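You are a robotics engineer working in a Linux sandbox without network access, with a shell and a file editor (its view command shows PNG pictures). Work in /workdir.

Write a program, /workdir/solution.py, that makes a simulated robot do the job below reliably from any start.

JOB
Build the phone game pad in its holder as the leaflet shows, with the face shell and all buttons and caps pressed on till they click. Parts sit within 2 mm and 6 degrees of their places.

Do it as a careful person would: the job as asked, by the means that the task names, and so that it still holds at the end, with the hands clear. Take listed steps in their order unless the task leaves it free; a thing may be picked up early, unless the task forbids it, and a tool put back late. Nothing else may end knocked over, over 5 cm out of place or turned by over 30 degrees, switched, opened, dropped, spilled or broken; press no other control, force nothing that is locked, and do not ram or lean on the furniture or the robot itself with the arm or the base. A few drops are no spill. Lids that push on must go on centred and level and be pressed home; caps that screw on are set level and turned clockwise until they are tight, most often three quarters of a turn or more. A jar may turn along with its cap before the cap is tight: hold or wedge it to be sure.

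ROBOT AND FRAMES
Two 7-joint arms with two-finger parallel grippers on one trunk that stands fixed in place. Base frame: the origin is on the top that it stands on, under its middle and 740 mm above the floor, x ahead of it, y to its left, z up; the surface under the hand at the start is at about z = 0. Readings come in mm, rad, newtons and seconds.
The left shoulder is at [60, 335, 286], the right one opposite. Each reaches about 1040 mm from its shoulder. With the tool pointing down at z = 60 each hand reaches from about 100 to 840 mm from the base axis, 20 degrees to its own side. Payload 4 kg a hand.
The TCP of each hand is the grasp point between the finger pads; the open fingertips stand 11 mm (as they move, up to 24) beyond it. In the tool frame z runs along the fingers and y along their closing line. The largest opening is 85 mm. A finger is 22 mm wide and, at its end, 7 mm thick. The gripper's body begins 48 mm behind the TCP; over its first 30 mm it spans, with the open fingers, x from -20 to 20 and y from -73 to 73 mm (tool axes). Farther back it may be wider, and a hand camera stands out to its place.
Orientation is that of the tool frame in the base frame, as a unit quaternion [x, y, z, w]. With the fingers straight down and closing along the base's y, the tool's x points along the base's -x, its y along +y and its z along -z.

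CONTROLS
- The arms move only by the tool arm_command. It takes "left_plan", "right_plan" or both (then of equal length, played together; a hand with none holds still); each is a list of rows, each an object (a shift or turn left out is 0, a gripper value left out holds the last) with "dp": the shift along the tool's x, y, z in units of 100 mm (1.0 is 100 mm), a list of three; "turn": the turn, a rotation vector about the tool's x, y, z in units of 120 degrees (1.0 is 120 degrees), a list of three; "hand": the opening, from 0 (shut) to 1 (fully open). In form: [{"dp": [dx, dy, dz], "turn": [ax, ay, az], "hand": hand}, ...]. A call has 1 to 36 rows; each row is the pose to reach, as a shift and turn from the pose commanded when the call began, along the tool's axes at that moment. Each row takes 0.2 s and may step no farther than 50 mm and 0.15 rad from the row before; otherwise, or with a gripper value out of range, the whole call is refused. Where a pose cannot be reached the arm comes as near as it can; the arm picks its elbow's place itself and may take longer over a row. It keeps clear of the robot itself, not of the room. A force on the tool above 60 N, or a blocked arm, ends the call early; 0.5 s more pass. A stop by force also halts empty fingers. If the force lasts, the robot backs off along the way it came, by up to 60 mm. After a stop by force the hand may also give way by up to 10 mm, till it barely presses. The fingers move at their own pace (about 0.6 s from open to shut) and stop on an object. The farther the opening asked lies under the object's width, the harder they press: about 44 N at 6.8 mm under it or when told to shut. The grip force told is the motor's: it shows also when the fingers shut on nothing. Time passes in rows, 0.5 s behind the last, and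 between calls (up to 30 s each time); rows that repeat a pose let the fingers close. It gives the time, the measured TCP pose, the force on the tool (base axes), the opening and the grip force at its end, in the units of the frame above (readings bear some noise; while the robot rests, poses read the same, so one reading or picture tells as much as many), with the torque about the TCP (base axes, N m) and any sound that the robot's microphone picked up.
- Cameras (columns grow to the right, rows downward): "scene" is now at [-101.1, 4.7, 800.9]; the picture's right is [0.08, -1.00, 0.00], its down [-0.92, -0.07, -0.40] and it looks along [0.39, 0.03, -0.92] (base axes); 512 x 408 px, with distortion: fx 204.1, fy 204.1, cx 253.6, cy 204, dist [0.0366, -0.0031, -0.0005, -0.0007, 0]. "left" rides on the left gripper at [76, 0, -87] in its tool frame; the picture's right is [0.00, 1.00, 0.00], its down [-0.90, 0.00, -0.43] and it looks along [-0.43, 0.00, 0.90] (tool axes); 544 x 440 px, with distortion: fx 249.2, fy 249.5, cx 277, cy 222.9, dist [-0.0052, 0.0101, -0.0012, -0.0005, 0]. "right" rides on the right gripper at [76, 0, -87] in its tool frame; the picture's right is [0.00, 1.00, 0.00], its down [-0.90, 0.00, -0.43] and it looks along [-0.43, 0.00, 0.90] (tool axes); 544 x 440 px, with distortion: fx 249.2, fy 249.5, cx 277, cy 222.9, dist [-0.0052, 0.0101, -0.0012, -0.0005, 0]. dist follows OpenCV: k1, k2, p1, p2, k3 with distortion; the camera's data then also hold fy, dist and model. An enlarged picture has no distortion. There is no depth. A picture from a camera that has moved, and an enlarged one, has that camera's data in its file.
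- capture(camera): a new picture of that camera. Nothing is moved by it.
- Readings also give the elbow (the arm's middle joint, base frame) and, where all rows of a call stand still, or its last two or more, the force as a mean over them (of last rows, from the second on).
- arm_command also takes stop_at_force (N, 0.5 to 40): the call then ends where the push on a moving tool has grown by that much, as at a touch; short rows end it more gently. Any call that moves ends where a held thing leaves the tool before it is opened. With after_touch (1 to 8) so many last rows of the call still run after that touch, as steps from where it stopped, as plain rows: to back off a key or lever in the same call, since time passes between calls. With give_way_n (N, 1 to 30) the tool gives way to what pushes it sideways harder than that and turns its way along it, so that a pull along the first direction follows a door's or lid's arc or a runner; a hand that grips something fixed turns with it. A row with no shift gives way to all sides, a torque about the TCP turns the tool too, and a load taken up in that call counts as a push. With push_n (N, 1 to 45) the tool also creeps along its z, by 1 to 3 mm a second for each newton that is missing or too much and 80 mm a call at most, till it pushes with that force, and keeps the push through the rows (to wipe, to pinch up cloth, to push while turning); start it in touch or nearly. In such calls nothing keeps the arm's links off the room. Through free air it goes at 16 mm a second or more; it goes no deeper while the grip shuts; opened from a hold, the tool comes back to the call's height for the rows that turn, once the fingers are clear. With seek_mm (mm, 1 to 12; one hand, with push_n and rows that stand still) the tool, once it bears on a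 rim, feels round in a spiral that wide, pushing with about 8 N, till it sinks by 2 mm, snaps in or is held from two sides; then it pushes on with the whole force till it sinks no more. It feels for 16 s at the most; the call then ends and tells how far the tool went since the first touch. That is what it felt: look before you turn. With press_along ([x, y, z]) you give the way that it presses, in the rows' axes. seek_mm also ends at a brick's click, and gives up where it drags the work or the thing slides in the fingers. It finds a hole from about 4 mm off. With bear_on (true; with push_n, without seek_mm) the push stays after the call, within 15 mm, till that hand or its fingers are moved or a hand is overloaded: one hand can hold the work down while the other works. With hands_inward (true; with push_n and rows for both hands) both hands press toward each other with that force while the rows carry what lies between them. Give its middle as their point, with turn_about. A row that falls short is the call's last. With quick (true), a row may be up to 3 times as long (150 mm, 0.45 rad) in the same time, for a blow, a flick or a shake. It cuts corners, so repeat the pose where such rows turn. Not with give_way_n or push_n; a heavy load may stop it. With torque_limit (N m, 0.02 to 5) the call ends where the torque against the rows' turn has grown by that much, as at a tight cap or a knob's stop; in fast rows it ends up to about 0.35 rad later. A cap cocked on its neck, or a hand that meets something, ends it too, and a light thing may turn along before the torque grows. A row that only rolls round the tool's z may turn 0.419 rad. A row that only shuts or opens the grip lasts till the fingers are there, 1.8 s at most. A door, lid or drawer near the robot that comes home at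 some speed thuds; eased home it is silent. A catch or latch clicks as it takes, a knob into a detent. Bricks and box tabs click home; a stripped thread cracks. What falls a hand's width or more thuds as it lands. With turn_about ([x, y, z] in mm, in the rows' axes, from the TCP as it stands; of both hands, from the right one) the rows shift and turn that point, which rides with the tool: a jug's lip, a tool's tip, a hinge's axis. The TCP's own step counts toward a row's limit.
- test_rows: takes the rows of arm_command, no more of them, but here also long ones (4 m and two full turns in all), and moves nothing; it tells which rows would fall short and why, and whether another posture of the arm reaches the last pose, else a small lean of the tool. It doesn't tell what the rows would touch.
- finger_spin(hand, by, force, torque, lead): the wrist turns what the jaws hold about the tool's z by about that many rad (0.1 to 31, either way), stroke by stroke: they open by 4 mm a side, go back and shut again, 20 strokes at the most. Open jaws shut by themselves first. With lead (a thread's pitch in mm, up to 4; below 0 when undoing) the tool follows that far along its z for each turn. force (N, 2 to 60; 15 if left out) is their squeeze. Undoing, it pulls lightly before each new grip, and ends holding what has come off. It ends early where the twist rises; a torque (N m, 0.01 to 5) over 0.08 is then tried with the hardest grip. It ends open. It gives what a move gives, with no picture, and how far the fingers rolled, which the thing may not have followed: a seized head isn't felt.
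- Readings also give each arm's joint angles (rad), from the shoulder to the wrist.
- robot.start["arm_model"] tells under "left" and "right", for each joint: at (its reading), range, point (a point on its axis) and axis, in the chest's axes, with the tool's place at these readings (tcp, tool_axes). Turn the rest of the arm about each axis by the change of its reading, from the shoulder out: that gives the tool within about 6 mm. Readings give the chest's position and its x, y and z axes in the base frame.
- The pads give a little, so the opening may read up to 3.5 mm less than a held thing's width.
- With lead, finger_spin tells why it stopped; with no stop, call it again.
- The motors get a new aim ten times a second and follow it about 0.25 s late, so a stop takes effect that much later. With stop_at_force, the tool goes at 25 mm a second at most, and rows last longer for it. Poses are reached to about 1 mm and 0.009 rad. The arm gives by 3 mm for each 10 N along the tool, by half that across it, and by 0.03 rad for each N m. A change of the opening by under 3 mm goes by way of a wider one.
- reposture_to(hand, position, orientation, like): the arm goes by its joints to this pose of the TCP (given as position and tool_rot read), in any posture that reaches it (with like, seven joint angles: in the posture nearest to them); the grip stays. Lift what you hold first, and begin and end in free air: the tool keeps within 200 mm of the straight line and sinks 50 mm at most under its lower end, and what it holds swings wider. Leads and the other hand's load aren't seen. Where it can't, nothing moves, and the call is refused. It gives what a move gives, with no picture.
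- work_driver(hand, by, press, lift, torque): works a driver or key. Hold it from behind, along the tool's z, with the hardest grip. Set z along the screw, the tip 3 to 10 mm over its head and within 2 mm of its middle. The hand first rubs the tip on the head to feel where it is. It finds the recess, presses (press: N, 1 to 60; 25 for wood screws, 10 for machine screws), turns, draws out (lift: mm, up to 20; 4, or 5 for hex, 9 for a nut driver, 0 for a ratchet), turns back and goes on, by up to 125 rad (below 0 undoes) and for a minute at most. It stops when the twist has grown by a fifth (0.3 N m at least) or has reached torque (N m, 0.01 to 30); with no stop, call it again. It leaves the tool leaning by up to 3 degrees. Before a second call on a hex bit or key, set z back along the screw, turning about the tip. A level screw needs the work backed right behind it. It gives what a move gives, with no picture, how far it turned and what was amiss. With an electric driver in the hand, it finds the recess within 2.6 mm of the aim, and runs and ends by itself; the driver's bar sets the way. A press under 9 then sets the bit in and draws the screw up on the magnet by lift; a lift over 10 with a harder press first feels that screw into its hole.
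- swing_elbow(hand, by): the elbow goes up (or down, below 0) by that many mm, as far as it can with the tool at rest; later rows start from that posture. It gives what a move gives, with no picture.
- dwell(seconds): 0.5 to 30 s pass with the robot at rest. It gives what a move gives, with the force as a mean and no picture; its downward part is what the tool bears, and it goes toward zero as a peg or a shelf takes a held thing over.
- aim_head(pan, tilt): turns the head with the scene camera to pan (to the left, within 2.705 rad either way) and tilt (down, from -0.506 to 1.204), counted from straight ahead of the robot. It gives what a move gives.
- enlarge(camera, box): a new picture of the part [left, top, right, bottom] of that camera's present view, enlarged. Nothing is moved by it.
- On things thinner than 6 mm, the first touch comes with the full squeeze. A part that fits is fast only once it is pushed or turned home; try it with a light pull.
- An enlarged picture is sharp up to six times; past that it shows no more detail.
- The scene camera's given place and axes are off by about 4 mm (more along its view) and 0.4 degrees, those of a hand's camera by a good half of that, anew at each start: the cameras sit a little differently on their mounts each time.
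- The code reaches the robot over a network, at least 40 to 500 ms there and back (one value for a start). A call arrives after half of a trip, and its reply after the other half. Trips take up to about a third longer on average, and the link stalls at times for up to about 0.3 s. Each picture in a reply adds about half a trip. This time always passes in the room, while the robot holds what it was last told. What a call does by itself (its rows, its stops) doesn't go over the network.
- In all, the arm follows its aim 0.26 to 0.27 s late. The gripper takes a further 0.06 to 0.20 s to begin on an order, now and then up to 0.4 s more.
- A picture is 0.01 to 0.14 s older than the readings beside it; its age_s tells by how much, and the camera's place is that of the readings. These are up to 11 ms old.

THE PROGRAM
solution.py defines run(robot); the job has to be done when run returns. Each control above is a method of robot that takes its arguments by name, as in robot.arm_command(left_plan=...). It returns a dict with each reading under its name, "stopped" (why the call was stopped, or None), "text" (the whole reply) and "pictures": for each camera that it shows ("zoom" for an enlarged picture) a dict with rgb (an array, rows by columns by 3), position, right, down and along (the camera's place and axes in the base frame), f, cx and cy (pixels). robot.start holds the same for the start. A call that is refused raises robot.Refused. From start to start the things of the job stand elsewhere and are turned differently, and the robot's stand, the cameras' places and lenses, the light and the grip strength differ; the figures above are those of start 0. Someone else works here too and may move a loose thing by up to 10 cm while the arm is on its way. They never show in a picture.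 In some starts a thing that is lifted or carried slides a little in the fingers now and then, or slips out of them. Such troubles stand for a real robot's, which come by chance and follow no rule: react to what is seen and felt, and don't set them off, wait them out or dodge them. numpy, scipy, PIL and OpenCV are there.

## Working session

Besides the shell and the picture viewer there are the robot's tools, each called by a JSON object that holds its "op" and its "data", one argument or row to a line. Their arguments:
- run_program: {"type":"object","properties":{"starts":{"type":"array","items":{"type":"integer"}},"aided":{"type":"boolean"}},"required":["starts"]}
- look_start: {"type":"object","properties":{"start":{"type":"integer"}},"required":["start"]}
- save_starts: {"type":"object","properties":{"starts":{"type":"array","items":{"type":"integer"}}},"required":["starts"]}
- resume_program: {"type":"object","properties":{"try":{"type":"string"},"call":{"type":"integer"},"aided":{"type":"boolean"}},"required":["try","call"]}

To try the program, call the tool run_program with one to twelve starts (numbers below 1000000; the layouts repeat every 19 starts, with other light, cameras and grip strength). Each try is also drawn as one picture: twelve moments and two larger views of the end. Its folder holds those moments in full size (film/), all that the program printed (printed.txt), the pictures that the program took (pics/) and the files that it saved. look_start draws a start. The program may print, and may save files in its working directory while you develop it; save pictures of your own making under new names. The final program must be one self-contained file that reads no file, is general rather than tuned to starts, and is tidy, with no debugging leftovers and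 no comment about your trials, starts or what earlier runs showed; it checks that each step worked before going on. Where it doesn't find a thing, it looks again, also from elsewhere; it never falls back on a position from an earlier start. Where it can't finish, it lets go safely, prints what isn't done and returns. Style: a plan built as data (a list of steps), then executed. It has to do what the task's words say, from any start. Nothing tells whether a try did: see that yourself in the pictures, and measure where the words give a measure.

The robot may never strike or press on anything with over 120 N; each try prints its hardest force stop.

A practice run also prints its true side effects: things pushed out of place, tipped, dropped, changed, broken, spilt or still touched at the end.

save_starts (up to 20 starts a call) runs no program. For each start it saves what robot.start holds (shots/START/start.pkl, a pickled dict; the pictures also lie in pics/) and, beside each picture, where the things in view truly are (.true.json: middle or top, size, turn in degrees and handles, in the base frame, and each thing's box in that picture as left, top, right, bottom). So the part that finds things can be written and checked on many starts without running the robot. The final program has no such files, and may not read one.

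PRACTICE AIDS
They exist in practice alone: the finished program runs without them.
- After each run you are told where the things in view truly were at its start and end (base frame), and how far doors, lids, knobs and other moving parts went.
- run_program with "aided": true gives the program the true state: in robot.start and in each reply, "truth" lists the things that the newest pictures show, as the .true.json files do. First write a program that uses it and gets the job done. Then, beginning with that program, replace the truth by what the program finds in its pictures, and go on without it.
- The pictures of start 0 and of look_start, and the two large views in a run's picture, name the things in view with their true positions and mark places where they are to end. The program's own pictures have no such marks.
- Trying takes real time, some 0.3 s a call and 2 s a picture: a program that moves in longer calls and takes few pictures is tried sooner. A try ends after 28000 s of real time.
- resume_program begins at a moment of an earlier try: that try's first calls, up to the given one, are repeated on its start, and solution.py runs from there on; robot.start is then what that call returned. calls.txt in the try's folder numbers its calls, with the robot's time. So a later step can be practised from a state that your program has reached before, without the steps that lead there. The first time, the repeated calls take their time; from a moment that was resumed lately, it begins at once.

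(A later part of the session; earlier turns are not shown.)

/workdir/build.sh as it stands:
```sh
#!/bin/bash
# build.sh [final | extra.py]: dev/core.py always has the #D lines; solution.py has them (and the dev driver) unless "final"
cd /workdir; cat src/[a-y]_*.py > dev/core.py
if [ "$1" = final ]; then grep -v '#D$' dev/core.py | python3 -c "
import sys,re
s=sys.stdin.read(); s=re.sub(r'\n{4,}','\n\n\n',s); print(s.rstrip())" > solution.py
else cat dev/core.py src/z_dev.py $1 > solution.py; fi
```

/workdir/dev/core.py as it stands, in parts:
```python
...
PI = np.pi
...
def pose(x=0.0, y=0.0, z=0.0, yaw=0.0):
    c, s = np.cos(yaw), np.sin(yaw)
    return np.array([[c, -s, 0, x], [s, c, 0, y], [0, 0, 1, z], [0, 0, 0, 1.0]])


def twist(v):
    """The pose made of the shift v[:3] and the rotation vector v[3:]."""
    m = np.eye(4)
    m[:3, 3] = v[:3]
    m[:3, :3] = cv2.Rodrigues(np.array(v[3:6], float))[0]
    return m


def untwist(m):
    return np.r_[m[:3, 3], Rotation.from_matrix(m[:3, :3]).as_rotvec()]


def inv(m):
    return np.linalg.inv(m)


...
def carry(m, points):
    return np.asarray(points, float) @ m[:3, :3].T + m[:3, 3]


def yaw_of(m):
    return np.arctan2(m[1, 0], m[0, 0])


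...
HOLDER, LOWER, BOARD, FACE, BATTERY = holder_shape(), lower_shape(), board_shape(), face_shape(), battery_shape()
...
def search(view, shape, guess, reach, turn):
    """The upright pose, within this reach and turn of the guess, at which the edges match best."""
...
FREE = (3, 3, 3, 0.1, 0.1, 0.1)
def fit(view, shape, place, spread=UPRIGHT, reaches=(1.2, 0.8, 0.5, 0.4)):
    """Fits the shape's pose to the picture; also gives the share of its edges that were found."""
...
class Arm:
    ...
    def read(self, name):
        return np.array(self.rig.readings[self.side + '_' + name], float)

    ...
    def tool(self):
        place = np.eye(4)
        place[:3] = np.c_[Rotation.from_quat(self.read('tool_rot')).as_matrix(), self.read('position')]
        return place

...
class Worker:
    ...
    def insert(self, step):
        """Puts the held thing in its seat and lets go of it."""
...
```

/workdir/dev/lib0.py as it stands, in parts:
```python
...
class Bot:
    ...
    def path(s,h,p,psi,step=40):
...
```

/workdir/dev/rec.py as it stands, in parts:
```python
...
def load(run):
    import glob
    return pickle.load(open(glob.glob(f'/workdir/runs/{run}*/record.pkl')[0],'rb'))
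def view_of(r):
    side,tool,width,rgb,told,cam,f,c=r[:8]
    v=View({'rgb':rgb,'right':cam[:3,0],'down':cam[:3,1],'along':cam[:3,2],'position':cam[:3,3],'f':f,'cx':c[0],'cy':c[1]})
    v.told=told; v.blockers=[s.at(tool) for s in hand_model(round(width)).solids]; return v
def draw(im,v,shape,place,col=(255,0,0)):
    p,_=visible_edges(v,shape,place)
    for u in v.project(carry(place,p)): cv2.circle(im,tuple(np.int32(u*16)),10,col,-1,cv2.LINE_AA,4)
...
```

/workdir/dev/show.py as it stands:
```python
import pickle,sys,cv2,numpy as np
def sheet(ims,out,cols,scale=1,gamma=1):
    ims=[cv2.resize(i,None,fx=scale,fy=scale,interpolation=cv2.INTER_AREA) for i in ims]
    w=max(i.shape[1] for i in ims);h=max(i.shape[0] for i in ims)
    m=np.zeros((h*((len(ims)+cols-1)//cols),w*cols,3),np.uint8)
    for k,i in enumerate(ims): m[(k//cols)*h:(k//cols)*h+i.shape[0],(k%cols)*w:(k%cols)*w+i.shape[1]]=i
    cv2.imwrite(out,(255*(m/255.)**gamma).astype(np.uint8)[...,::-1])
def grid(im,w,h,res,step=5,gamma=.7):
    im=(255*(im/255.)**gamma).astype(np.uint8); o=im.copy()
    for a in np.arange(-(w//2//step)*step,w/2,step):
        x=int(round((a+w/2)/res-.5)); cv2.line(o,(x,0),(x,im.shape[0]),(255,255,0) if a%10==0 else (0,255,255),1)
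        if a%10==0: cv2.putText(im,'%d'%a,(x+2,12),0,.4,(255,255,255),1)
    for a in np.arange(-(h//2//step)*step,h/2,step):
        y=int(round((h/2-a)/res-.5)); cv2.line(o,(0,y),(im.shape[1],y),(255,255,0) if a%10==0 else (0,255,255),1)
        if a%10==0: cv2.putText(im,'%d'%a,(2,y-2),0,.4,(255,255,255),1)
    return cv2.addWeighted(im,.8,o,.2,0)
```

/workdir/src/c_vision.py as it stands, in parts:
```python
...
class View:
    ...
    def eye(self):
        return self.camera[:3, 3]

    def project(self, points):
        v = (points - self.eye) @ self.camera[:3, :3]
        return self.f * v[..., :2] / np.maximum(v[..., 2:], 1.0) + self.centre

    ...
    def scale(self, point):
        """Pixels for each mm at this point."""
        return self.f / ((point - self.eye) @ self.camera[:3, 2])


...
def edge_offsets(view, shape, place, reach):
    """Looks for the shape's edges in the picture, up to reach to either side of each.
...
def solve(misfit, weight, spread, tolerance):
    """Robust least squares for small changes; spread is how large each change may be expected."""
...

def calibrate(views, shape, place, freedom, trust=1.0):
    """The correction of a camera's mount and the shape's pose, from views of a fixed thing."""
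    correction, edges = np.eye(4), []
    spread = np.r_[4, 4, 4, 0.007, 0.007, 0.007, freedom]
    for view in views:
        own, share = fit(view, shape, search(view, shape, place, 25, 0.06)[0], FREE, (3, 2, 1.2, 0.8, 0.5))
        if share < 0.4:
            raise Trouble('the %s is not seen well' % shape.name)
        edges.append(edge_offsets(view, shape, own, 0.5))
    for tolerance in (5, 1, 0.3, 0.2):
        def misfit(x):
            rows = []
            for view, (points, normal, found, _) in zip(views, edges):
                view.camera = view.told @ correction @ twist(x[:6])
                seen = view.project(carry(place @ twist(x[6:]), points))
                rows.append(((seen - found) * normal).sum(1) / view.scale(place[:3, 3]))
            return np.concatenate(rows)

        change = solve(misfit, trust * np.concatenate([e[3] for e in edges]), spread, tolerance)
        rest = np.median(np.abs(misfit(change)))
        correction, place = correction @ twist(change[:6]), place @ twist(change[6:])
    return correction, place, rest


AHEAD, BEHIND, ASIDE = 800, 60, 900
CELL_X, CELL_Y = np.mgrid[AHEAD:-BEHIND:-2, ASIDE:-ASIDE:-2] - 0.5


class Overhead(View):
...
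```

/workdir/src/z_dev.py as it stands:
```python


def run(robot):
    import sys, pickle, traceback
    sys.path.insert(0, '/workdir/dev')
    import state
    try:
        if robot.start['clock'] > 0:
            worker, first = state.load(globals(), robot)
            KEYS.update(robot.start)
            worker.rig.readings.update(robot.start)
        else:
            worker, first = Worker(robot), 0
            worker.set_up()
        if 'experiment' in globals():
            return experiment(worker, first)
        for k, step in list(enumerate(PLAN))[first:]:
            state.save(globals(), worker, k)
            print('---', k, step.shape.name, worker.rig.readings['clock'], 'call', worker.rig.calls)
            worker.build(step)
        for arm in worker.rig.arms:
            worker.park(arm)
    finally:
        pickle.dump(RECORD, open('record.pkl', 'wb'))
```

```bash
cd /workdir && ls -la --time-style=full-iso runs/015_start2*/printed.txt runs/014_start0/printed.txt solution.py; ls runs/015_start21; cat dev/rec.py dev/state.py dev/ed.py tmp/exp_drop.py
```

```text
-rw-r--r-- 1 agent agent  5870 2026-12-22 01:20:01.989273240 +0000 runs/014_start0/printed.txt
-rw-r--r-- 1 agent agent   711 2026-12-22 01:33:30.613273240 +0000 runs/015_start20/printed.txt
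-rw-r--r-- 1 agent agent 36839 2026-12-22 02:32:38.417273240 +0000 runs/015_start21/printed.txt
-rw-r--r-- 1 agent agent 17362 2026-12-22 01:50:35.505273240 +0000 runs/015_start22/printed.txt
-rw-r--r-- 1 agent agent 16658 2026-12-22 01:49:39.825273240 +0000 runs/015_start23/printed.txt
-rw-r--r-- 1 agent agent 19000 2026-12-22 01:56:06.761273240 +0000 runs/015_start24/printed.txt
-rw-r--r-- 1 agent agent 18428 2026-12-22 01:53:53.309273240 +0000 runs/015_start25/printed.txt
-rw-r--r-- 1 agent agent 76877 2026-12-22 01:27:49.846548121 +0000 solution.py
calls.txt
film
film.png
pics
printed.txt
record.pkl
solution.py
state0.pkl
state1.pkl
state10.pkl
state11.pkl
state12.pkl
state13.pkl
state14.pkl
state15.pkl
state16.pkl
state17.pkl
state2.pkl
state3.pkl
state4.pkl
state5.pkl
state6.pkl
state7.pkl
state8.pkl
state9.pkl
"""rec.py RUN idx... : sheet of recorded views with the expected shape drawn"""
import sys,pickle; sys.path.insert(0,'/workdir/dev')
from core import *
from show import sheet
SH={s.name:s for s in (LOWER,BOARD,FACE,BATTERY,MOTOR,STICK,RUBBER,CAP,CROSS,BAR,HOME,TEAL,PURPLE,YELLOW,PINK,HOLDER)}
def load(run):
    import glob
    return pickle.load(open(glob.glob(f'/workdir/runs/{run}*/record.pkl')[0],'rb'))
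def view_of(r):
    side,tool,width,rgb,told,cam,f,c=r[:8]
    v=View({'rgb':rgb,'right':cam[:3,0],'down':cam[:3,1],'along':cam[:3,2],'position':cam[:3,3],'f':f,'cx':c[0],'cy':c[1]})
    v.told=told; v.blockers=[s.at(tool) for s in hand_model(round(width)).solids]; return v
def draw(im,v,shape,place,col=(255,0,0)):
    p,_=visible_edges(v,shape,place)
    for u in v.project(carry(place,p)): cv2.circle(im,tuple(np.int32(u*16)),10,col,-1,cv2.LINE_AA,4)
if __name__=='__main__':
    R=load(sys.argv[1]); ims=[]
    raw='-r' in sys.argv
    for k in [int(a) for a in sys.argv[2:] if a[0]!='-']:
        r=R[k]; v=view_of(r); im=(255*(v.rgb/255.)**0.8).astype(np.uint8)
        if len(r)>8 and not raw: draw(im,v,SH[r[8]],r[9])
        cv2.putText(im,str(k),(4,16),0,.6,(255,255,0),2); ims.append(im)
    sheet(ims,'/workdir/tmp/rec.png',3 if len(ims)>4 else 2)
import pickle,os,io
NS={}
def lookup(name): return NS[name]
class P(pickle.Pickler):
    def reducer_override(s,o):
        if isinstance(o,type) and NS.get(o.__name__) is o and o.__module__ not in ('collections','numpy','builtins') and not o.__module__.startswith('scipy'): return lookup,(o.__name__,)
        if type(o) is NS['Shape']: return lookup,([k for k,v in NS.items() if v is o][0],)
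        if type(o).__name__=='Robot': return lookup,('ROBOT',)
        return NotImplemented
def key(r): return open('/workdir/dev/resume.txt').read().strip()
def save(ns,worker,extra):
    NS.update(ns)
    keep=worker.rig.readings; worker.rig.readings={k:v for k,v in keep.items() if k!='pictures'}
    with open('state%s.pkl'%extra,'wb') as f: P(f).dump((worker,extra))
    worker.rig.readings=keep
def load(ns,robot,path=None):
    NS.update(ns); NS['ROBOT']=robot
    return pickle.load(open(path or key(robot.start),'rb'))
def sub(f,a,b,n=None):
    s=open('/workdir/src/'+f).read(); assert a in s,(f,a); assert n or s.count(a)==1,(f,a,s.count(a)); open('/workdir/src/'+f,'w').write(s.replace(a,b))


def experiment(w, first):
    import pickle
    rig, table, pl = w.rig, w.table, w.planner
    NAME = {'battery': 'pad battery'}
    out = []
    steps = {s.shape: s for s in PLAN}
    todo = [t for t in table.loose if t.shape in (HOME, BAR, TEAL, PURPLE, YELLOW, PINK, CROSS, CAP, STICK)]
    rng = np.random.default_rng(1)
    for n, thing in enumerate(todo):
        step = steps[thing.shape]
        try:
            grip = pl.direct_grip(thing, step, []) or pl.any_grip(thing, [])
            arm = grip.arm
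            w.travel(arm, drawn_back(pl.tool_at(thing, grip)))
            arm.open_to(grip.opening)
            w.inspect(arm, thing)
            w.pick(thing, grip)
            thing, grip = w.held
            place = pl.free_place(thing, grip, step)
            tool = place @ grip.hold
            a = rng.uniform(0, 6.28); d = np.array([np.cos(a), np.sin(a)])
            high = (60, 25)[n % 2]
            w.travel(arm, drawn_back(pose(*(-d * 60)) @ tool))
            arm.move(pose(*(-d * 60), high) @ tool)
            rows = [pose(*(d * s), high) @ tool for s in (-45, -20, 5, 30, 55, 60)]
            arm.send(rows, grip.width + 12)
            w.held = None
            rig.call('dwell', seconds=2)
            name = 'play button' if thing.shape in (TEAL, PURPLE, YELLOW, PINK) else thing.shape.name
            arm.move(drawn_back(arm.tool, 40))
            arm.open_to(85)
            p = place[:3, 3]
            w.travel(arm, pl.viewpoint(arm, p, 150, arm.bearing(p) + np.array([0, 1, -1, 2])))
            tr = rig.call('capture', camera=arm.side)['truth']
            others = [t.place[:2, 3] for t in table.loose if t is not thing]
            key = lambda t: t['centre']
            c = [t for t in tr if t['name'] == name and min(norm(np.array(key(t)[:2]) - o) for o in others) > 7]
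            print('DROP', thing.shape.name, high, p, c)
            p = np.array(key(min(c, key=lambda t: norm(np.array(key(t)) - p))), float)
            thing.place = pose(*p[:2])
            for yaws in ([0, 0.5, -0.5], [2.0, -2.0, 1.5]):
                tool = pl.viewpoint(arm, p, 70, arm.bearing(p) + np.array(yaws))
                w.travel(arm, tool)
                arm.look(spots(circle(22, *p[:2]), 5))
                out.append((thing.shape.name, high, p, len(RECORD) - 1))
                print('   view', len(RECORD) - 1)
        except Exception as e:
            print('ERR', repr(e))
            if w.held:
                w.held[1].arm.open_to(50); w.held = None
    pickle.dump(out, open('drops.pkl', 'wb'))
```

```bash
cd /workdir && grep -v "^  recognise" runs/015_start22/printed.txt | sed -n 25,215p | cut -c1-170 | grep -vE "^  (grip|at grip|shut)" | head -130
```

```text
--- 0 lower shell 85.4 call 51
  inspect 12 lower shell [439.94  18.48   0.  ] 35.52 moved 1.35 share 0.75
  inspect 13 lower shell [439.98  18.54   0.  ] 35.56 moved 0.07 share 0.77
  in hand 14 [0.21 0.05 0.02] share 0.71 width 59.90
  in hand 15 [ 0.19  0.03 -0.08] share 0.82 width 59.90
  over seat [ 0.05  0.18 -9.1   0.08 -0.24  0.08]
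  in seat True [ 0.05  0.28 -1.    0.08  0.24  0.08] [0.1 1.3 0. ] deep -0.31
  placed 16 [ 0.34 -0.19  0.01] 0.88
--- 1 battery 126.6 call 75
  inspect 17 battery [187.42  15.47   0.  ] 143.12 moved 1.71 share 0.96
  in hand 18 [ 0.26  0.13 -1.1 ] share 0.99 width 28.00
  in hand 19 [ 0.27  0.24 -0.68] share 0.81 width 28.00
  over seat [ 0.19 -0.19 -7.8  -0.16 -0.    0.25]
  in seat True [ 0.39  0.21 -0.3  -0.16 -0.    0.09] [ 0.3 -0.5  0.9] deep 0.93
  placed 20 [0.08 0.35 0.83] 0.97
--- 2 rumble motor 156.7 call 98
  inspect 21 rumble motor [225.6  308.49   0.  ] 172.95 moved 0.80 share 0.91
  inspect 22 rumble motor [225.67 308.49   0.  ] 174.51 moved 0.07 share 0.89
  in hand 23 [ 0.82  0.53 -0.03] share 0.92 width 11.90
  in hand 24 [ 0.84  0.26 -0.52] share 0.82 width 11.90
  over seat [ 0.18 -0.17 -7.1  -0.   -0.11 -0.01]
  in seat True [-0.12 -0.37 -3.3  -0.   -0.11 -0.01] [-0.2 -1.1  1.2] deep -0.10
  >> {'the right tool went since the first touch': [1.5, 1.5, -2.6]}
  >> stopped stopped in row 2 (right hand): it sank and bears again, or is held from two sides; the commanded pose is now the measured one
  sought [-1.52  1.33 -0.5   0.8   0.11 -0.46] [ 0.7 -1.   1. ]
  placed 25 [-1.02 -0.82  1.31] 0.86
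--- 3 rumble motor 214.5 call 128
  inspect 26 rumble motor [319.38 443.05   0.  ] 172.02 moved 3.49 share 0.80
  in hand 27 [0.55 0.2  1.96] share 0.75 width 12.20
  in hand 28 [0.61 0.11 0.71] share 0.95 width 12.20
  over seat [-0.24  0.56 -7.1   0.11 -0.11  0.2 ]
  in seat True [-0.74  0.16 -1.5   0.   -0.11  0.2 ] [-0.6  0.1 -0.4] deep -0.60
  >> {'the left tool went since the first touch': [-1.4, 2.4, 0.3]}
  >> stopped stopped in row 2 (left hand): it sank and bears again, or is held from two sides; the commanded pose is now the measured one
  sought [ 0.25  2.76 -0.    1.48 -0.57  0.2 ] [-0.6 -1.2  1.6]
  placed 29 [-1.09 -1.06 -0.69] 0.87
--- 4 circuit board 267.7 call 157
  inspect 30 circuit board [347.88 179.67  11.  ] -112.68 moved 0.80 share 0.95
  in hand 31 [ 0.03  0.09 -0.24] share 0.88 width 54.90
  in hand 32 [-0.22  0.16 -0.1 ] share 0.88 width 54.90
  over seat [  0.36   0.09 -11.5   -0.     0.16   0.01]
  in seat True [ 0.26 -0.91 -0.5   0.   -0.16  0.09] [-0.7  0.6  0.9] deep -0.50
  placed 33 [0.14 1.22 0.04] 0.87
--- 5 contact rubber 297.6 call 182
  inspect 34 contact rubber [531.59 315.05  11.  ] 0.00 moved 3.06 share 0.97
  in hand 35 [-0.45  0.3  -0.  ] share 0.94 width 33.20
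  in hand 36 [-0.71  0.17  0.  ] share 0.90 width 33.20
  over seat [-0.08 -0.21 -7.6   0.02 -0.16  0.02]
  in seat True [-0.09  0.2   0.4  -0.09  0.07  0.17] [-0.1 -0.5  0.1] deep -0.24
  placed 37 [-0.18 -0.48  0.  ] 0.94
--- 6 contact rubber 331.0 call 209
  inspect 38 contact rubber [561.9  371.39  11.  ] 0.00 moved 3.64 share 1.00
  in hand 39 [-1.11  0.24  0.  ] share 0.84 width 32.60
  in hand 40 [-1.27  0.26 -0.  ] share 0.98 width 32.60
  over seat [ 0.27 -0.16 -7.1  -0.12  0.34  0.08]
  in seat False [ 0.23  0.06  0.6  -0.18 -0.14  0.08] [-1.5 -0.7  7.2] deep 0.26
  placed 41 [-0.5  -0.11  0.  ] 0.94
--- 7 stick module 366.6 call 237
  inspect 42 stick module [263.71 290.9    0.  ] 24.81 moved 1.69 share 0.99
  in hand 43 [ 0.52  0.22 -0.05] share 0.93 width 15.90
  in hand 44 [0.5  0.21 0.51] share 0.98 width 15.90
  over seat [ 0.15  0.01 -5.3   0.16  0.32 -0.35]
  in seat True [-0.35 -0.19  0.2   0.    0.32 -0.35] [1.2 0.5 0.2] deep -0.30
  placed 45 [-0.01  0.24  1.3 ] 0.99
--- 8 stick module 404.2 call 261
  inspect 46 stick module [105.23  39.88   0.  ] -15.60 moved 1.37 share 0.90
  in hand 47 [ 0.01  0.24 -0.47] share 0.98 width 16.10
  set down [175.5 -76.5   0. ]
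  inspect 48 stick module [175.5  -76.96   0.  ] -15.12 moved 0.36 share 0.98
  in hand 49 [-0.29  0.3  -1.23] share 0.96 width 15.70
  in hand 50 [-0.13  0.25 -0.69] share 0.99 width 15.70
  over seat [-0.18  0.55 -7.    0.    0.   -0.35]
  in seat True [ 0.62 -0.15 -1.8  -0.16 -0.    0.13] [0.2 0.4 0.6] deep -0.70
  >> {'the left tool went since the first touch': [-2.7, 2.7, -2.3]}
  >> stopped stopped in row 2 (left hand): it sank and bears again, or is held from two sides; the commanded pose is now the measured one
  sought [-2.29  2.54  0.7   0.32  1.29  0.29] [0.4 0.5 0.5]
  placed 51 [-1.68 -0.07  0.13] 0.63
--- 9 face shell 469.7 call 302
  inspect 52 face shell [ 582.59 -436.21    0.  ] -114.84 moved 0.77 share 0.99
  in hand 53 [ 0.24  0.1  -0.01] share 0.88 width 60.00
  in hand 54 [ 0.32  0.08 -0.01] share 0.78 width 60.00
  over seat [  0.01  -0.22 -15.4   -0.24   0.08  -0.4 ]
  >> {'heard': 'snap'}
  in seat True [ 0.51 -0.52  0.1  -0.16  0.   -0.4 ] [ 0.2 -0.2  0. ] deep 0.39
  press 15 [-0.27  0.18  0.2 ] [-0.4 -0.6  0.7]
  placed 55 [-0.85 -0.14  0.39] 0.88
--- 10 home button 514.5 call 330
  inspect 56 home button [ 267.2  -255.37    0.  ] -56.21 moved 1.28 share 0.99
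  in hand 57 [-0.7   0.36 -0.52] share 0.95 width 7.90
  in hand 58 [-0.77  0.16 -0.4 ] share 0.96 width 7.90
  over seat [  0.16   0.15 -11.6    0.     0.     0.07]
  in seat False [-0.34 -0.15 -3.2   0.    0.    0.07] [-0.4  0.4 -0.4] deep -0.40
  >> {'heard': 'snap'}
  press 8 [1.21 0.07 0.1 ] [0.  0.5 1. ]
  placed 59 [0.3  0.05 0.1 ] 0.86
--- 11 shoulder bar 557.4 call 360
  inspect 60 shoulder bar [ 350.52 -182.32    0.  ] -85.75 moved 0.94 share 0.92
  in hand 61 [-0.28  0.27  0.09] share 0.99 width 6.40
  in hand 62 [-0.28  0.22  0.12] share 0.99 width 6.40
  over seat [  0.49  -0.09 -11.8    0.     0.    -0.17]
  in seat False [-1.12  0.41 -2.9   0.    0.   -0.17] [ 0.5 -0.2  0.9] deep 0.20
  >> {'heard': 'snap'}
  press 8 [ 0.82 -0.38  0.  ] [ 0.  -0.3  1.4]
  placed 63 [0.64 0.66 0.8 ] 0.89
--- 12 shoulder bar 595.9 call 388
  inspect 64 shoulder bar [ 408.01 -205.      0.  ] -84.22 moved 0.78 share 0.92
  in hand 65 [0.57 0.57 0.08] share 0.99 width 6.60
  in hand 66 [ 0.6   0.62 -0.61] share 0.97 width 6.60
  over seat [  0.16   0.53 -11.5   -0.     0.16   0.31]
  in seat True [ 0.86  0.23 -7.   -0.08  0.08 -0.25] [-0.6 -0.6  1.9] deep -0.30
  >> {'the right tool went since the first touch': [-0.7, -3.1, -6.1]}
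  >> stopped stopped in row 2 (right hand): it sank and bears again, or is held from two sides; the commanded pose is now the measured one
  sought [-2.04 -0.38 -0.5  -0.08 -0.24 -0.25] [ 0.3 -0.5  3.1]
  >> {'heard': 'snap'}
  press 8 [0.01 0.33 0.1 ] [-0.2  0.   1.4]
  placed 67 [1.12 1.05 1.25] 0.89
--- 13 purple button 636.9 call 420
  inspect 68 purple button [ 400.1  -143.03    0.  ] 0.00 moved 0.93 share 0.94
  in hand 69 [-0.35  0.02  0.  ] share 0.86 width 9.70
  in hand 70 [-0.07  0.22 -0.  ] share 0.99 width 9.70
  over seat [ 0.24 -0.07 -9.9   0.23  0.03 -0.25]
  in seat False [ 0.13  0.32 -1.7   0.34  0.05 -0.25] [-0.2 -0.5  0.2] deep -0.20
  >> {'heard': 'snap'}
  press 8 [-0.51  0.33  0.  ] [-1.1 -0.2  1.6]
  placed 71 [0.22 0.16 0.  ] 0.72
--- 14 teal button 672.4 call 449
  inspect 72 teal button [ 456.29 -280.8     0.  ] 0.00 moved 1.70 share 0.96
  in hand 73 [-0.55  0.4  -0.  ] share 0.91 width 10.30
  in hand 74 [-0.47  0.36 -0.  ] share 0.99 width 10.30
  over seat [  0.27   0.28 -10.4   -0.11   0.04   0.08]
```

```bash
cd /workdir && ./build.sh && cat > dev/t_cal.py <<'EOF'
import sys; sys.path.insert(0,'/workdir/dev')
from rec import *
import time
for run,hx,hy in (('015_start20',302,37.7),('015_start25',301.7,-61.7)):
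    R=load(run); ims=[]
    for k in range(6):
        v=view_of(R[k]); place=pose(hx,hy,0,-PI/2)
        g,sc=search(v,HOLDER,place,25,0.06)
        own,share=fit(v,HOLDER,g,FREE,(3,2,1.2,.8,.5))
        print(run,k,R[k][0],g[:3,3],round(sc,2),untwist(inv(place)@own)*[1,1,1,57,57,57],round(share,2))
        im=v.rgb.copy(); draw(im,v,HOLDER,own); ims.append(im)
    sheet(ims,'/workdir/tmp/cal_%s.png'%run[-2:],3)
EOF
python3 dev/t_cal.py 2>&1 | head -30; grep -n "holder" runs/015_start20/calls.txt | head -3; ls runs/015_start20
```

```text
015_start20 0 right [278.14  34.29   0.  ] 0.28 [  3.08 -24.58   0.32  -0.92  -2.51   0.26] 0.32
015_start20 1 right [278.14  43.38   0.  ] 0.38 [ -2.81 -24.29   1.52  -0.28   0.99  -0.01] 0.38
015_start20 2 right [278.14  34.29   0.  ] 0.29 [  2.35 -26.04  -0.83  -3.19  -2.23  -1.  ] 0.32
015_start20 3 right [278.14  36.56   0.  ] 0.37 [  0.36 -24.25  -4.09   0.59  -6.73  -0.35] 0.41
015_start20 4 right [278.14  37.7    0.  ] 0.32 [ -0.27 -24.67   0.31  -0.32  -1.25   0.08] 0.37
015_start20 5 right [278.14  35.43   0.  ] 0.33 [  1.87 -25.32   0.59   1.28  -1.24   1.2 ] 0.36
015_start25 0 right [299.43 -60.56   0.  ] 0.72 [-0.71 -1.51  1.4  -1.52 -0.31 -0.01] 0.85
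015_start25 1 right [306.25 -60.56   0.  ] 0.66 [-1.49  4.38 -1.5   0.32  1.13 -0.46] 0.6
015_start25 2 right [300.56 -60.56   0.  ] 0.73 [-0.47  0.21  0.72 -1.43  0.   -0.16] 0.86
015_start25 3 right [306.25 -60.56   0.  ] 0.66 [-0.38  2.57  3.3   0.46  1.37  0.24] 0.76
015_start25 4 right [306.25 -59.43   0.  ] 0.73 [-1.54  3.1   1.    0.83  0.17 -0.03] 0.88
015_start25 5 right [303.97 -60.56   0.  ] 0.71 [-0.97  0.81  2.18  0.75  1.1   0.32] 0.78
calls.txt
film
film.png
pics
printed.txt
record.pkl
solution.py
```

```bash
cd /workdir && sed -i "s/('015_start20',302,37.7)/('015_start20',252,37.7)/" dev/t_cal.py && python3 dev/t_cal.py 2>&1 | head -6
```

```text
015_start20 0 right [245.18  39.97   0.  ] 0.71 [-2.92 -7.35 -1.99  1.85  1.89 -0.85] 0.59
015_start20 1 right [255.41  42.25   0.  ] 0.67 [-2.84  3.2   0.79  1.2   1.75 -0.68] 0.54
015_start20 2 right [247.45  41.11   0.  ] 0.72 [-3.35 -4.9  -0.83  2.3   1.6  -0.9 ] 0.6
015_start20 3 right [256.55  36.56   0.  ] 0.68 [ 1.19  4.3  -1.66  3.51 -2.66 -0.86] 0.67
015_start20 4 right [255.41  44.52   0.  ] 0.73 [-6.03  1.8   1.16  2.45 -0.31  0.02] 0.78
015_start20 5 right [254.27  34.29   0.  ] 0.73 [ 2.22  1.37  0.48 -0.59 -0.98 -0.14] 0.75
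```

View /workdir/tmp/cal_20.png

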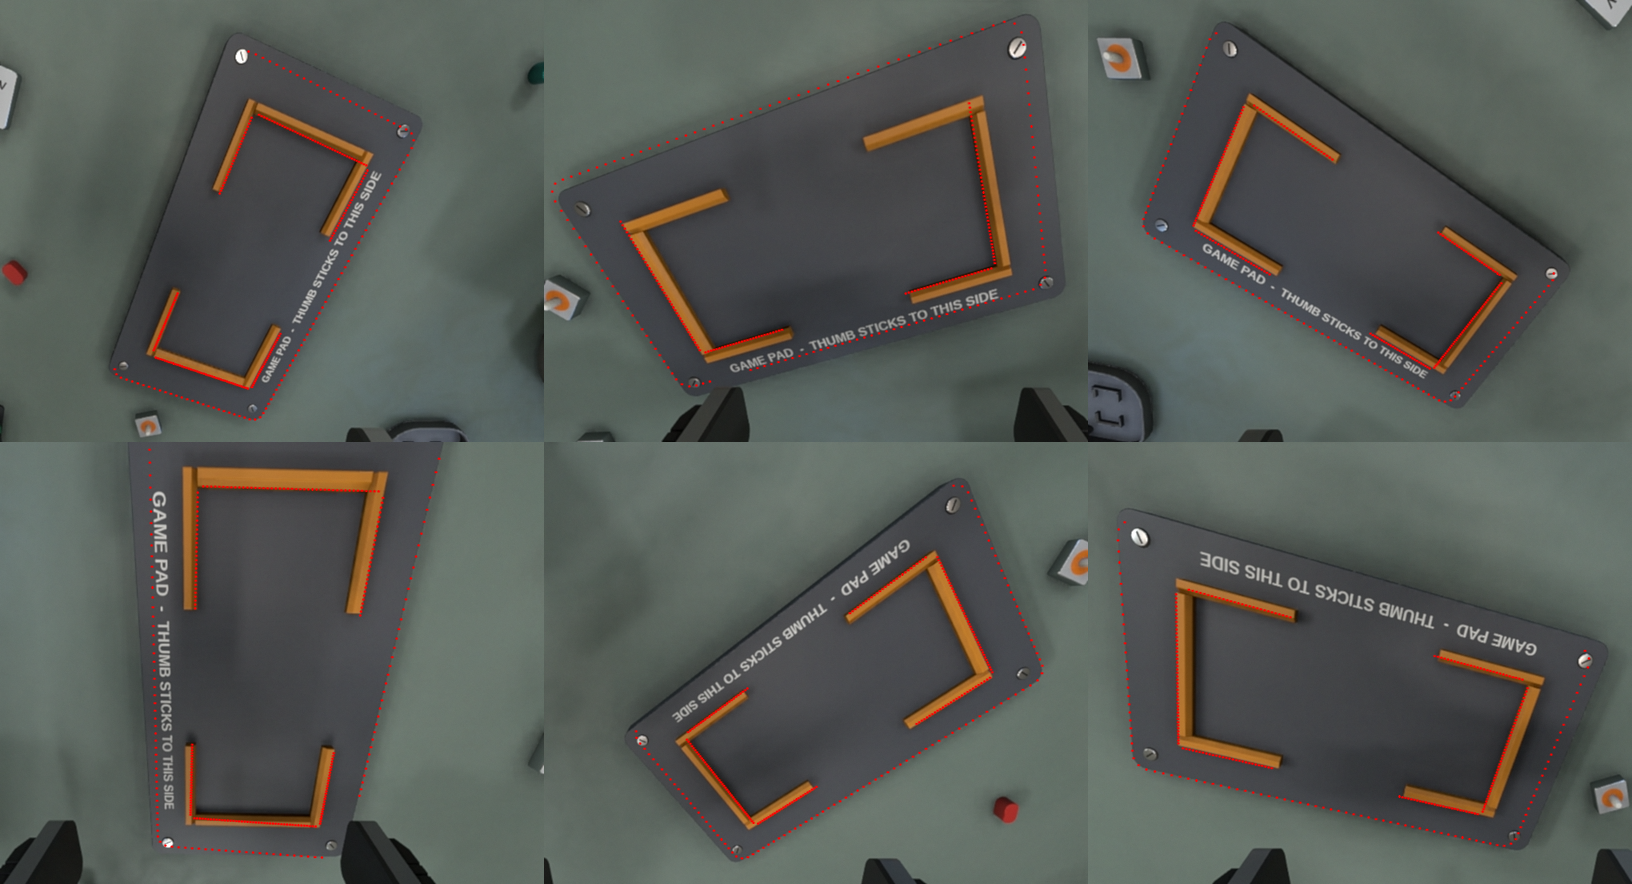

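```bash
cd /workdir && cat > tmp/e1.py <<'EOF'
import sys; sys.path.insert(0,'dev')
from ed import sub
s=open('src/c_vision.py').read()
a=s.index('def calibrate('); b=s.index('AHEAD, BEHIND')
new='''def calibrate(views, shape, place, freedom, trust=1.0):
    """The correction of a camera's mount and the shape's pose, from views of a fixed thing.

    Also gives, for each view, the share of the edges that then lie where they should.
    """
    def best_fit(view):
        guesses = (search(view, shape, place @ pose(z=z), 25, 0.06)[0] for z in range(-9, 10, 3))
        return max((fit(view, shape, guess, FREE, (2, 2, 1.2, 0.8, 0.5)) for guess in guesses), key=lambda f: f[1])[0]

    def misfits(x):
        for view, (points, normal, found, _) in zip(views, edges):
            view.camera = view.told @ correction @ twist(x[:6])
            seen = view.project(carry(place @ twist(x[6:]), points))
            yield ((seen - found) * normal).sum(1) / view.scale(place[:3, 3])

    correction, spread = np.eye(4), np.r_[4, 4, 4, 0.007, 0.007, 0.007, freedom]
    edges = [edge_offsets(view, shape, best_fit(view), 0.5) for view in views]
    for tolerance, reach in ((5, 0), (1, 0), (0.4, 0), (0.4, 1.2), (0.3, 0.8), (0.2, 0.5)):
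        if reach:
            edges = [edge_offsets(view, shape, place, reach) for view in views]
        weights = [e[3] for e in edges]
        change = solve(lambda x: np.concatenate(list(misfits(x))), trust * np.concatenate(weights), spread, tolerance)
        shares = [np.mean(weight * (np.abs(misfit) < 0.4)) for weight, misfit in zip(weights, misfits(change))]
        correction, place = correction @ twist(change[:6]), place @ twist(change[6:])
    return correction, place, np.array(shares)


'''
open('src/c_vision.py','w').write(s[:a]+new+s[b:])
EOF
python3 tmp/e1.py; ./build.sh; cat > dev/t_cal.py <<'EOF'
import sys; sys.path.insert(0,'/workdir/dev')
from rec import *
import time,re
for run in sys.argv[1:]:
    R=load(run); txt=open('/workdir/runs/%s/printed.txt'%run).read()
    m=re.search(r'calibrated \[.*?\] \[.*?\] \[(.*?)\]',txt); hx,hy=map(float,m.group(1).split())
    for side in ('right','left'):
        rs=[r for r in R[:12] if r[0]==side and len(r)==8][:6]
        if len(rs)<3: continue
        views=[view_of(r) for r in rs]; tools=[r[1] for r in rs]
        slope = np.vstack([np.c_[tool[:3, :3], np.eye(3, 2)] for tool in tools])
        gaps = np.concatenate([(tool - view.told)[:3, 3] for tool, view in zip(tools, views)])
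        off = pose(*np.linalg.lstsq(slope, gaps, rcond=None)[0][3:])
        for v in views: v.camera=v.told=off@v.told
        t=time.time()
        c,h,sh=calibrate(views,HOLDER,pose(hx+5,hy-6,0,-PI/2+0.015),(20,20,0,0,0,0.1))
        print(run,side,untwist(c)*[1,1,1,1e3,1e3,1e3],h[:2,3],np.degrees(yaw_of(h)).round(2),sh,round(time.time()-t,1))
EOF
python3 dev/t_cal.py 015_start2{0,1,2,3,4,5} 012_start0 012_start3 2>&1 | head -30
```

```text
015_start20 right [-1.1  -2.02  7.94  0.22 -1.11 -0.18] [251.22  37.85] -89.94 [0.75 0.74 0.79 0.95 0.79 0.72] 7.8
015_start21 right [ 0.93 -1.76 -5.68 -1.71 -1.13 -3.37] [301.54 138.02] -89.91 [0.73 0.73 0.8  0.98 0.92 0.77] 7.5
015_start21 left [-3.47  1.15 -0.9   0.77  0.51 -1.49] [301.72 137.96] -89.99 [0.9  0.98 0.83 0.98 0.89 0.88] 6.7
015_start22 right [ 2.66 -0.63  1.49 -1.93 -2.12  5.67] [302.22 -12.3 ] -90.22 [0.81 0.98 0.98 0.97 0.79 0.95] 6.6
015_start22 left [ 0.75 -0.14 -0.81  2.64  1.16 -1.36] [302.08 -12.32] -89.91 [0.78 0.97 0.87 0.97 0.72 0.88] 7.4
015_start23 right [-1.81  2.38  3.46 -5.05  2.28 -0.52] [ 302.01 -161.78] -89.93 [0.88 0.98 0.85 0.92 0.81 0.96] 7.8
015_start23 left [-0.2   0.8   1.39  1.02 -1.06 -4.52] [ 302.15 -161.81] -89.81 [0.78 0.89 0.95 0.98 0.78 0.79] 7.4
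015_start24 right [ 0.72  1.81 -5.18  0.03  0.75 -3.26] [301.32  37.79] -90.12 [0.74 0.95 0.79 0.96 0.8  0.76] 7.2
015_start24 left [ 2.21 -1.06  2.16 -1.37 -1.85  0.05] [301.64  37.6 ] -90.06 [0.83 0.98 0.78 0.91 0.72 0.78] 7.0
015_start25 right [-1.23 -0.87  4.9   1.63  1.31 -2.98] [301.62 -61.8 ] -89.95 [0.8  0.98 0.8  0.97 0.82 0.96] 6.6
015_start25 left [ 1.09  1.62  1.23 -4.74 -1.62 -4.87] [301.73 -61.79] -89.96 [0.8  0.97 0.89 0.98 0.83 0.97] 6.9
012_start0 right [-1.32  0.57  0.96  0.38 -2.19  5.13] [301.95  38.23] -90.12 [0.8  0.96 0.8  0.99 0.8  0.97] 6.3
012_start0 left [ 0.05 -0.12  0.86 -2.17  2.28  0.5 ] [302.04  38.16] -89.88 [0.91 0.9  0.83 0.94 0.82 0.85] 6.4
012_start3 right [ 1.25  0.3  -0.08  1.27 -0.69  3.01] [302.11 -12.43] -90.11 [0.8  0.9  0.94 0.93 0.72 0.73] 7.1
012_start3 left [ 0.15  1.36 -3.06  2.33 -4.84 -0.67] [301.93 -12.35] -89.85 [0.78 0.97 0.88 0.97 0.82 0.82] 6.4
```

```bash
cd /workdir && cat > dev/t_acc.py <<'EOF'
import sys; sys.path.insert(0,'/workdir/dev')
from rec import *
import re
rows=[]
def vec(l): return np.array(re.search(r'\[(.*?)\]',l).group(1).split(),float)
for run in sys.argv[1:]:
    R=load(run); cur={}
    for l in open('/workdir/runs/%s/printed.txt'%run):
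        w=l.split()
        if l.startswith('  in hand'): cur.setdefault('hs',[]).append((int(w[2]),vec(l)))
        elif l.startswith('  in seat'): cur['seat']=vec(l); cur['touched']=w[2]
        elif l.startswith('  sought'): cur['sought']=vec(l)
        elif l.startswith('  placed') and 'seat' in cur:
            k,h=cur['hs'][-1]; T=R[k][1][:3,:3]; P=R[int(w[1])]; 
            pl=T.T@P[9][:3,:3]@np.r_[vec(l)[:2],0]
            rows.append((run[-2:],P[8],R[k][0],h[:2],cur['seat'][:3],pl[:2],'sought' in cur,cur['hs'][-2][1][:2],float(w[-1])))
            cur={}
import collections
by=collections.defaultdict(list)
for r in rows: by[r[1] if 'button' not in r[1] or 'home' in r[1] else 'play'].append(r)
for n,rs in by.items():
    H=np.array([r[3] for r in rs]); S=np.array([r[4] for r in rs]); Pl=np.array([r[5] for r in rs]); ok=~np.array([r[6] for r in rs])
    print('%-16s n %d seeks %d hand mean %s sd %s | seat sd %s z %s | placed mean %s sd %s | pl-seat sd %s  pl-seat-hand sd %s'%(n,len(rs),(~ok).sum(),H.mean(0),H.std(0),S[:,:2].std(0),S[ok,2].mean().round(2),Pl[ok].mean(0),Pl[ok].std(0),(Pl-S[:,:2])[ok].std(0),(Pl-S[:,:2]-H)[ok].std(0)))
for r in rows:
    if r[6]: print(r[0],r[1],r[2],'hand',r[3],'seat',r[4],'placed',r[5])
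for run in sorted({r[0] for r in rows}):
    for side in ('left','right'):
        H=np.array([r[3] for r in rows if r[0]==run and r[2]==side and 'cap' not in r[1]])
        if len(H): print(run,side,len(H),H.mean(0),H.std(0))
EOF
python3 dev/t_acc.py 015_start2{1,2,3,4,5} 012_start0 012_start3 2>&1 | head -50
```

```text
lower shell      n 6 seeks 0 hand mean [0.12 0.03] sd [0.27 0.23] | seat sd [0.27 0.53] z -0.05 | placed mean [0.05 0.18] sd [0.24 0.16] | pl-seat sd [0.07 0.5 ]  pl-seat-hand sd [0.27 0.68]
battery          n 6 seeks 0 hand mean [0.34 0.19] sd [0.37 0.14] | seat sd [0.32 0.33] z 0.22 | placed mean [ 0.3  -0.09] sd [0.5  0.27] | pl-seat sd [0.51 0.29]  pl-seat-hand sd [0.58 0.25]
rumble motor     n 12 seeks 4 hand mean [0.15 0.03] sd [0.31 0.3 ] | seat sd [0.36 0.32] z -0.64 | placed mean [0.12 0.18] sd [0.32 0.55] | pl-seat sd [0.25 0.54]  pl-seat-hand sd [0.25 0.53]
circuit board    n 6 seeks 0 hand mean [-0.01  0.07] sd [0.4  0.17] | seat sd [0.23 0.47] z -0.62 | placed mean [-0.23 -0.09] sd [0.51 0.66] | pl-seat sd [0.51 0.2 ]  pl-seat-hand sd [0.41 0.33]
contact rubber   n 12 seeks 0 hand mean [-0.62  0.13] sd [0.48 0.14] | seat sd [0.45 0.52] z 0.38 | placed mean [-0.02  0.1 ] sd [0.61 0.45] | pl-seat sd [0.42 0.7 ]  pl-seat-hand sd [0.41 0.62]
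stick module     n 12 seeks 2 hand mean [-0.04 -0.05] sd [0.46 0.46] | seat sd [0.35 0.29] z -0.39 | placed mean [-0.14 -0.1 ] sd [0.35 0.35] | pl-seat sd [0.29 0.46]  pl-seat-hand sd [0.38 0.31]
face shell       n 6 seeks 0 hand mean [0.02 0.07] sd [0.41 0.13] | seat sd [0.24 0.36] z -0.47 | placed mean [-0.11  0.07] sd [0.6  0.19] | pl-seat sd [0.52 0.36]  pl-seat-hand sd [0.45 0.34]
home button      n 6 seeks 0 hand mean [-0.51 -0.24] sd [0.5  0.53] | seat sd [0.52 0.37] z -3.86 | placed mean [ 0.18 -0.09] sd [0.44 0.06] | pl-seat sd [0.52 0.37]  pl-seat-hand sd [0.49 0.36]
shoulder bar     n 12 seeks 1 hand mean [-0.28  0.12] sd [0.42 0.52] | seat sd [0.55 0.37] z -2.99 | placed mean [-0.29  0.34] sd [0.56 0.43] | pl-seat sd [0.52 0.55]  pl-seat-hand sd [0.56 0.42]
play             n 24 seeks 0 hand mean [-0.08 -0.08] sd [0.35 0.54] | seat sd [0.46 0.48] z -2.26 | placed mean [-0.53  0.31] sd [0.71 0.42] | pl-seat sd [0.71 0.45]  pl-seat-hand sd [0.77 0.61]
direction cross  n 5 seeks 0 hand mean [-0.2  -0.05] sd [0.27 0.43] | seat sd [0.39 0.49] z -0.08 | placed mean [-0.43  0.18] sd [0.23 0.91] | pl-seat sd [0.48 0.5 ]  pl-seat-hand sd [0.44 0.26]
thumb cap        n 10 seeks 0 hand mean [-1.08 -0.05] sd [0.44 0.49] | seat sd [0.36 0.28] z 0.42 | placed mean [-0.43  0.13] sd [0.92 0.39] | pl-seat sd [0.71 0.38]  pl-seat-hand sd [0.79 0.39]
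21 stick module left hand [0.24 0.11] seat [-0.37 -0.42 -1.5 ] placed [-1.2  -1.25]
22 rumble motor right hand [0.84 0.26] seat [-0.12 -0.37 -3.3 ] placed [0.82 1.02]
22 rumble motor left hand [0.61 0.11] seat [-0.74  0.16 -1.5 ] placed [1.06 1.09]
22 stick module left hand [-0.13  0.25] seat [ 0.62 -0.15 -1.8 ] placed [-1.68  0.07]
22 shoulder bar right hand [0.6  0.62] seat [ 0.86  0.23 -7.  ] placed [-1.12  1.05]
24 rumble motor left hand [0.03 0.22] seat [-0.16  0.46 -2.1 ] placed [0.03 0.07]
25 rumble motor right hand [-0.26 -0.87] seat [ 0.34 -0.57 -1.9 ] placed [ 0.17 -1.49]
21 left 8 [-0.29  0.11] [0.51 0.1 ]
21 right 9 [0.12 0.25] [0.34 0.16]
22 left 9 [-0.21  0.17] [0.57 0.07]
22 right 9 [0.09 0.27] [0.49 0.14]
23 left 10 [0.04 0.15] [0.39 0.06]
23 right 8 [-0.13  0.38] [0.22 0.12]
24 left 10 [-0.32  0.22] [0.55 0.11]
24 right 8 [ 0.04 -0.07] [0.38 0.16]
25 left 8 [-0.02  0.2 ] [0.58 0.11]
25 right 10 [-0.47 -1.1 ] [0.32 0.14]
t0 left 12 [-0.18 -0.09] [0.34 0.2 ]
t0 right 6 [ 0.04 -0.21] [0.34 0.31]
```

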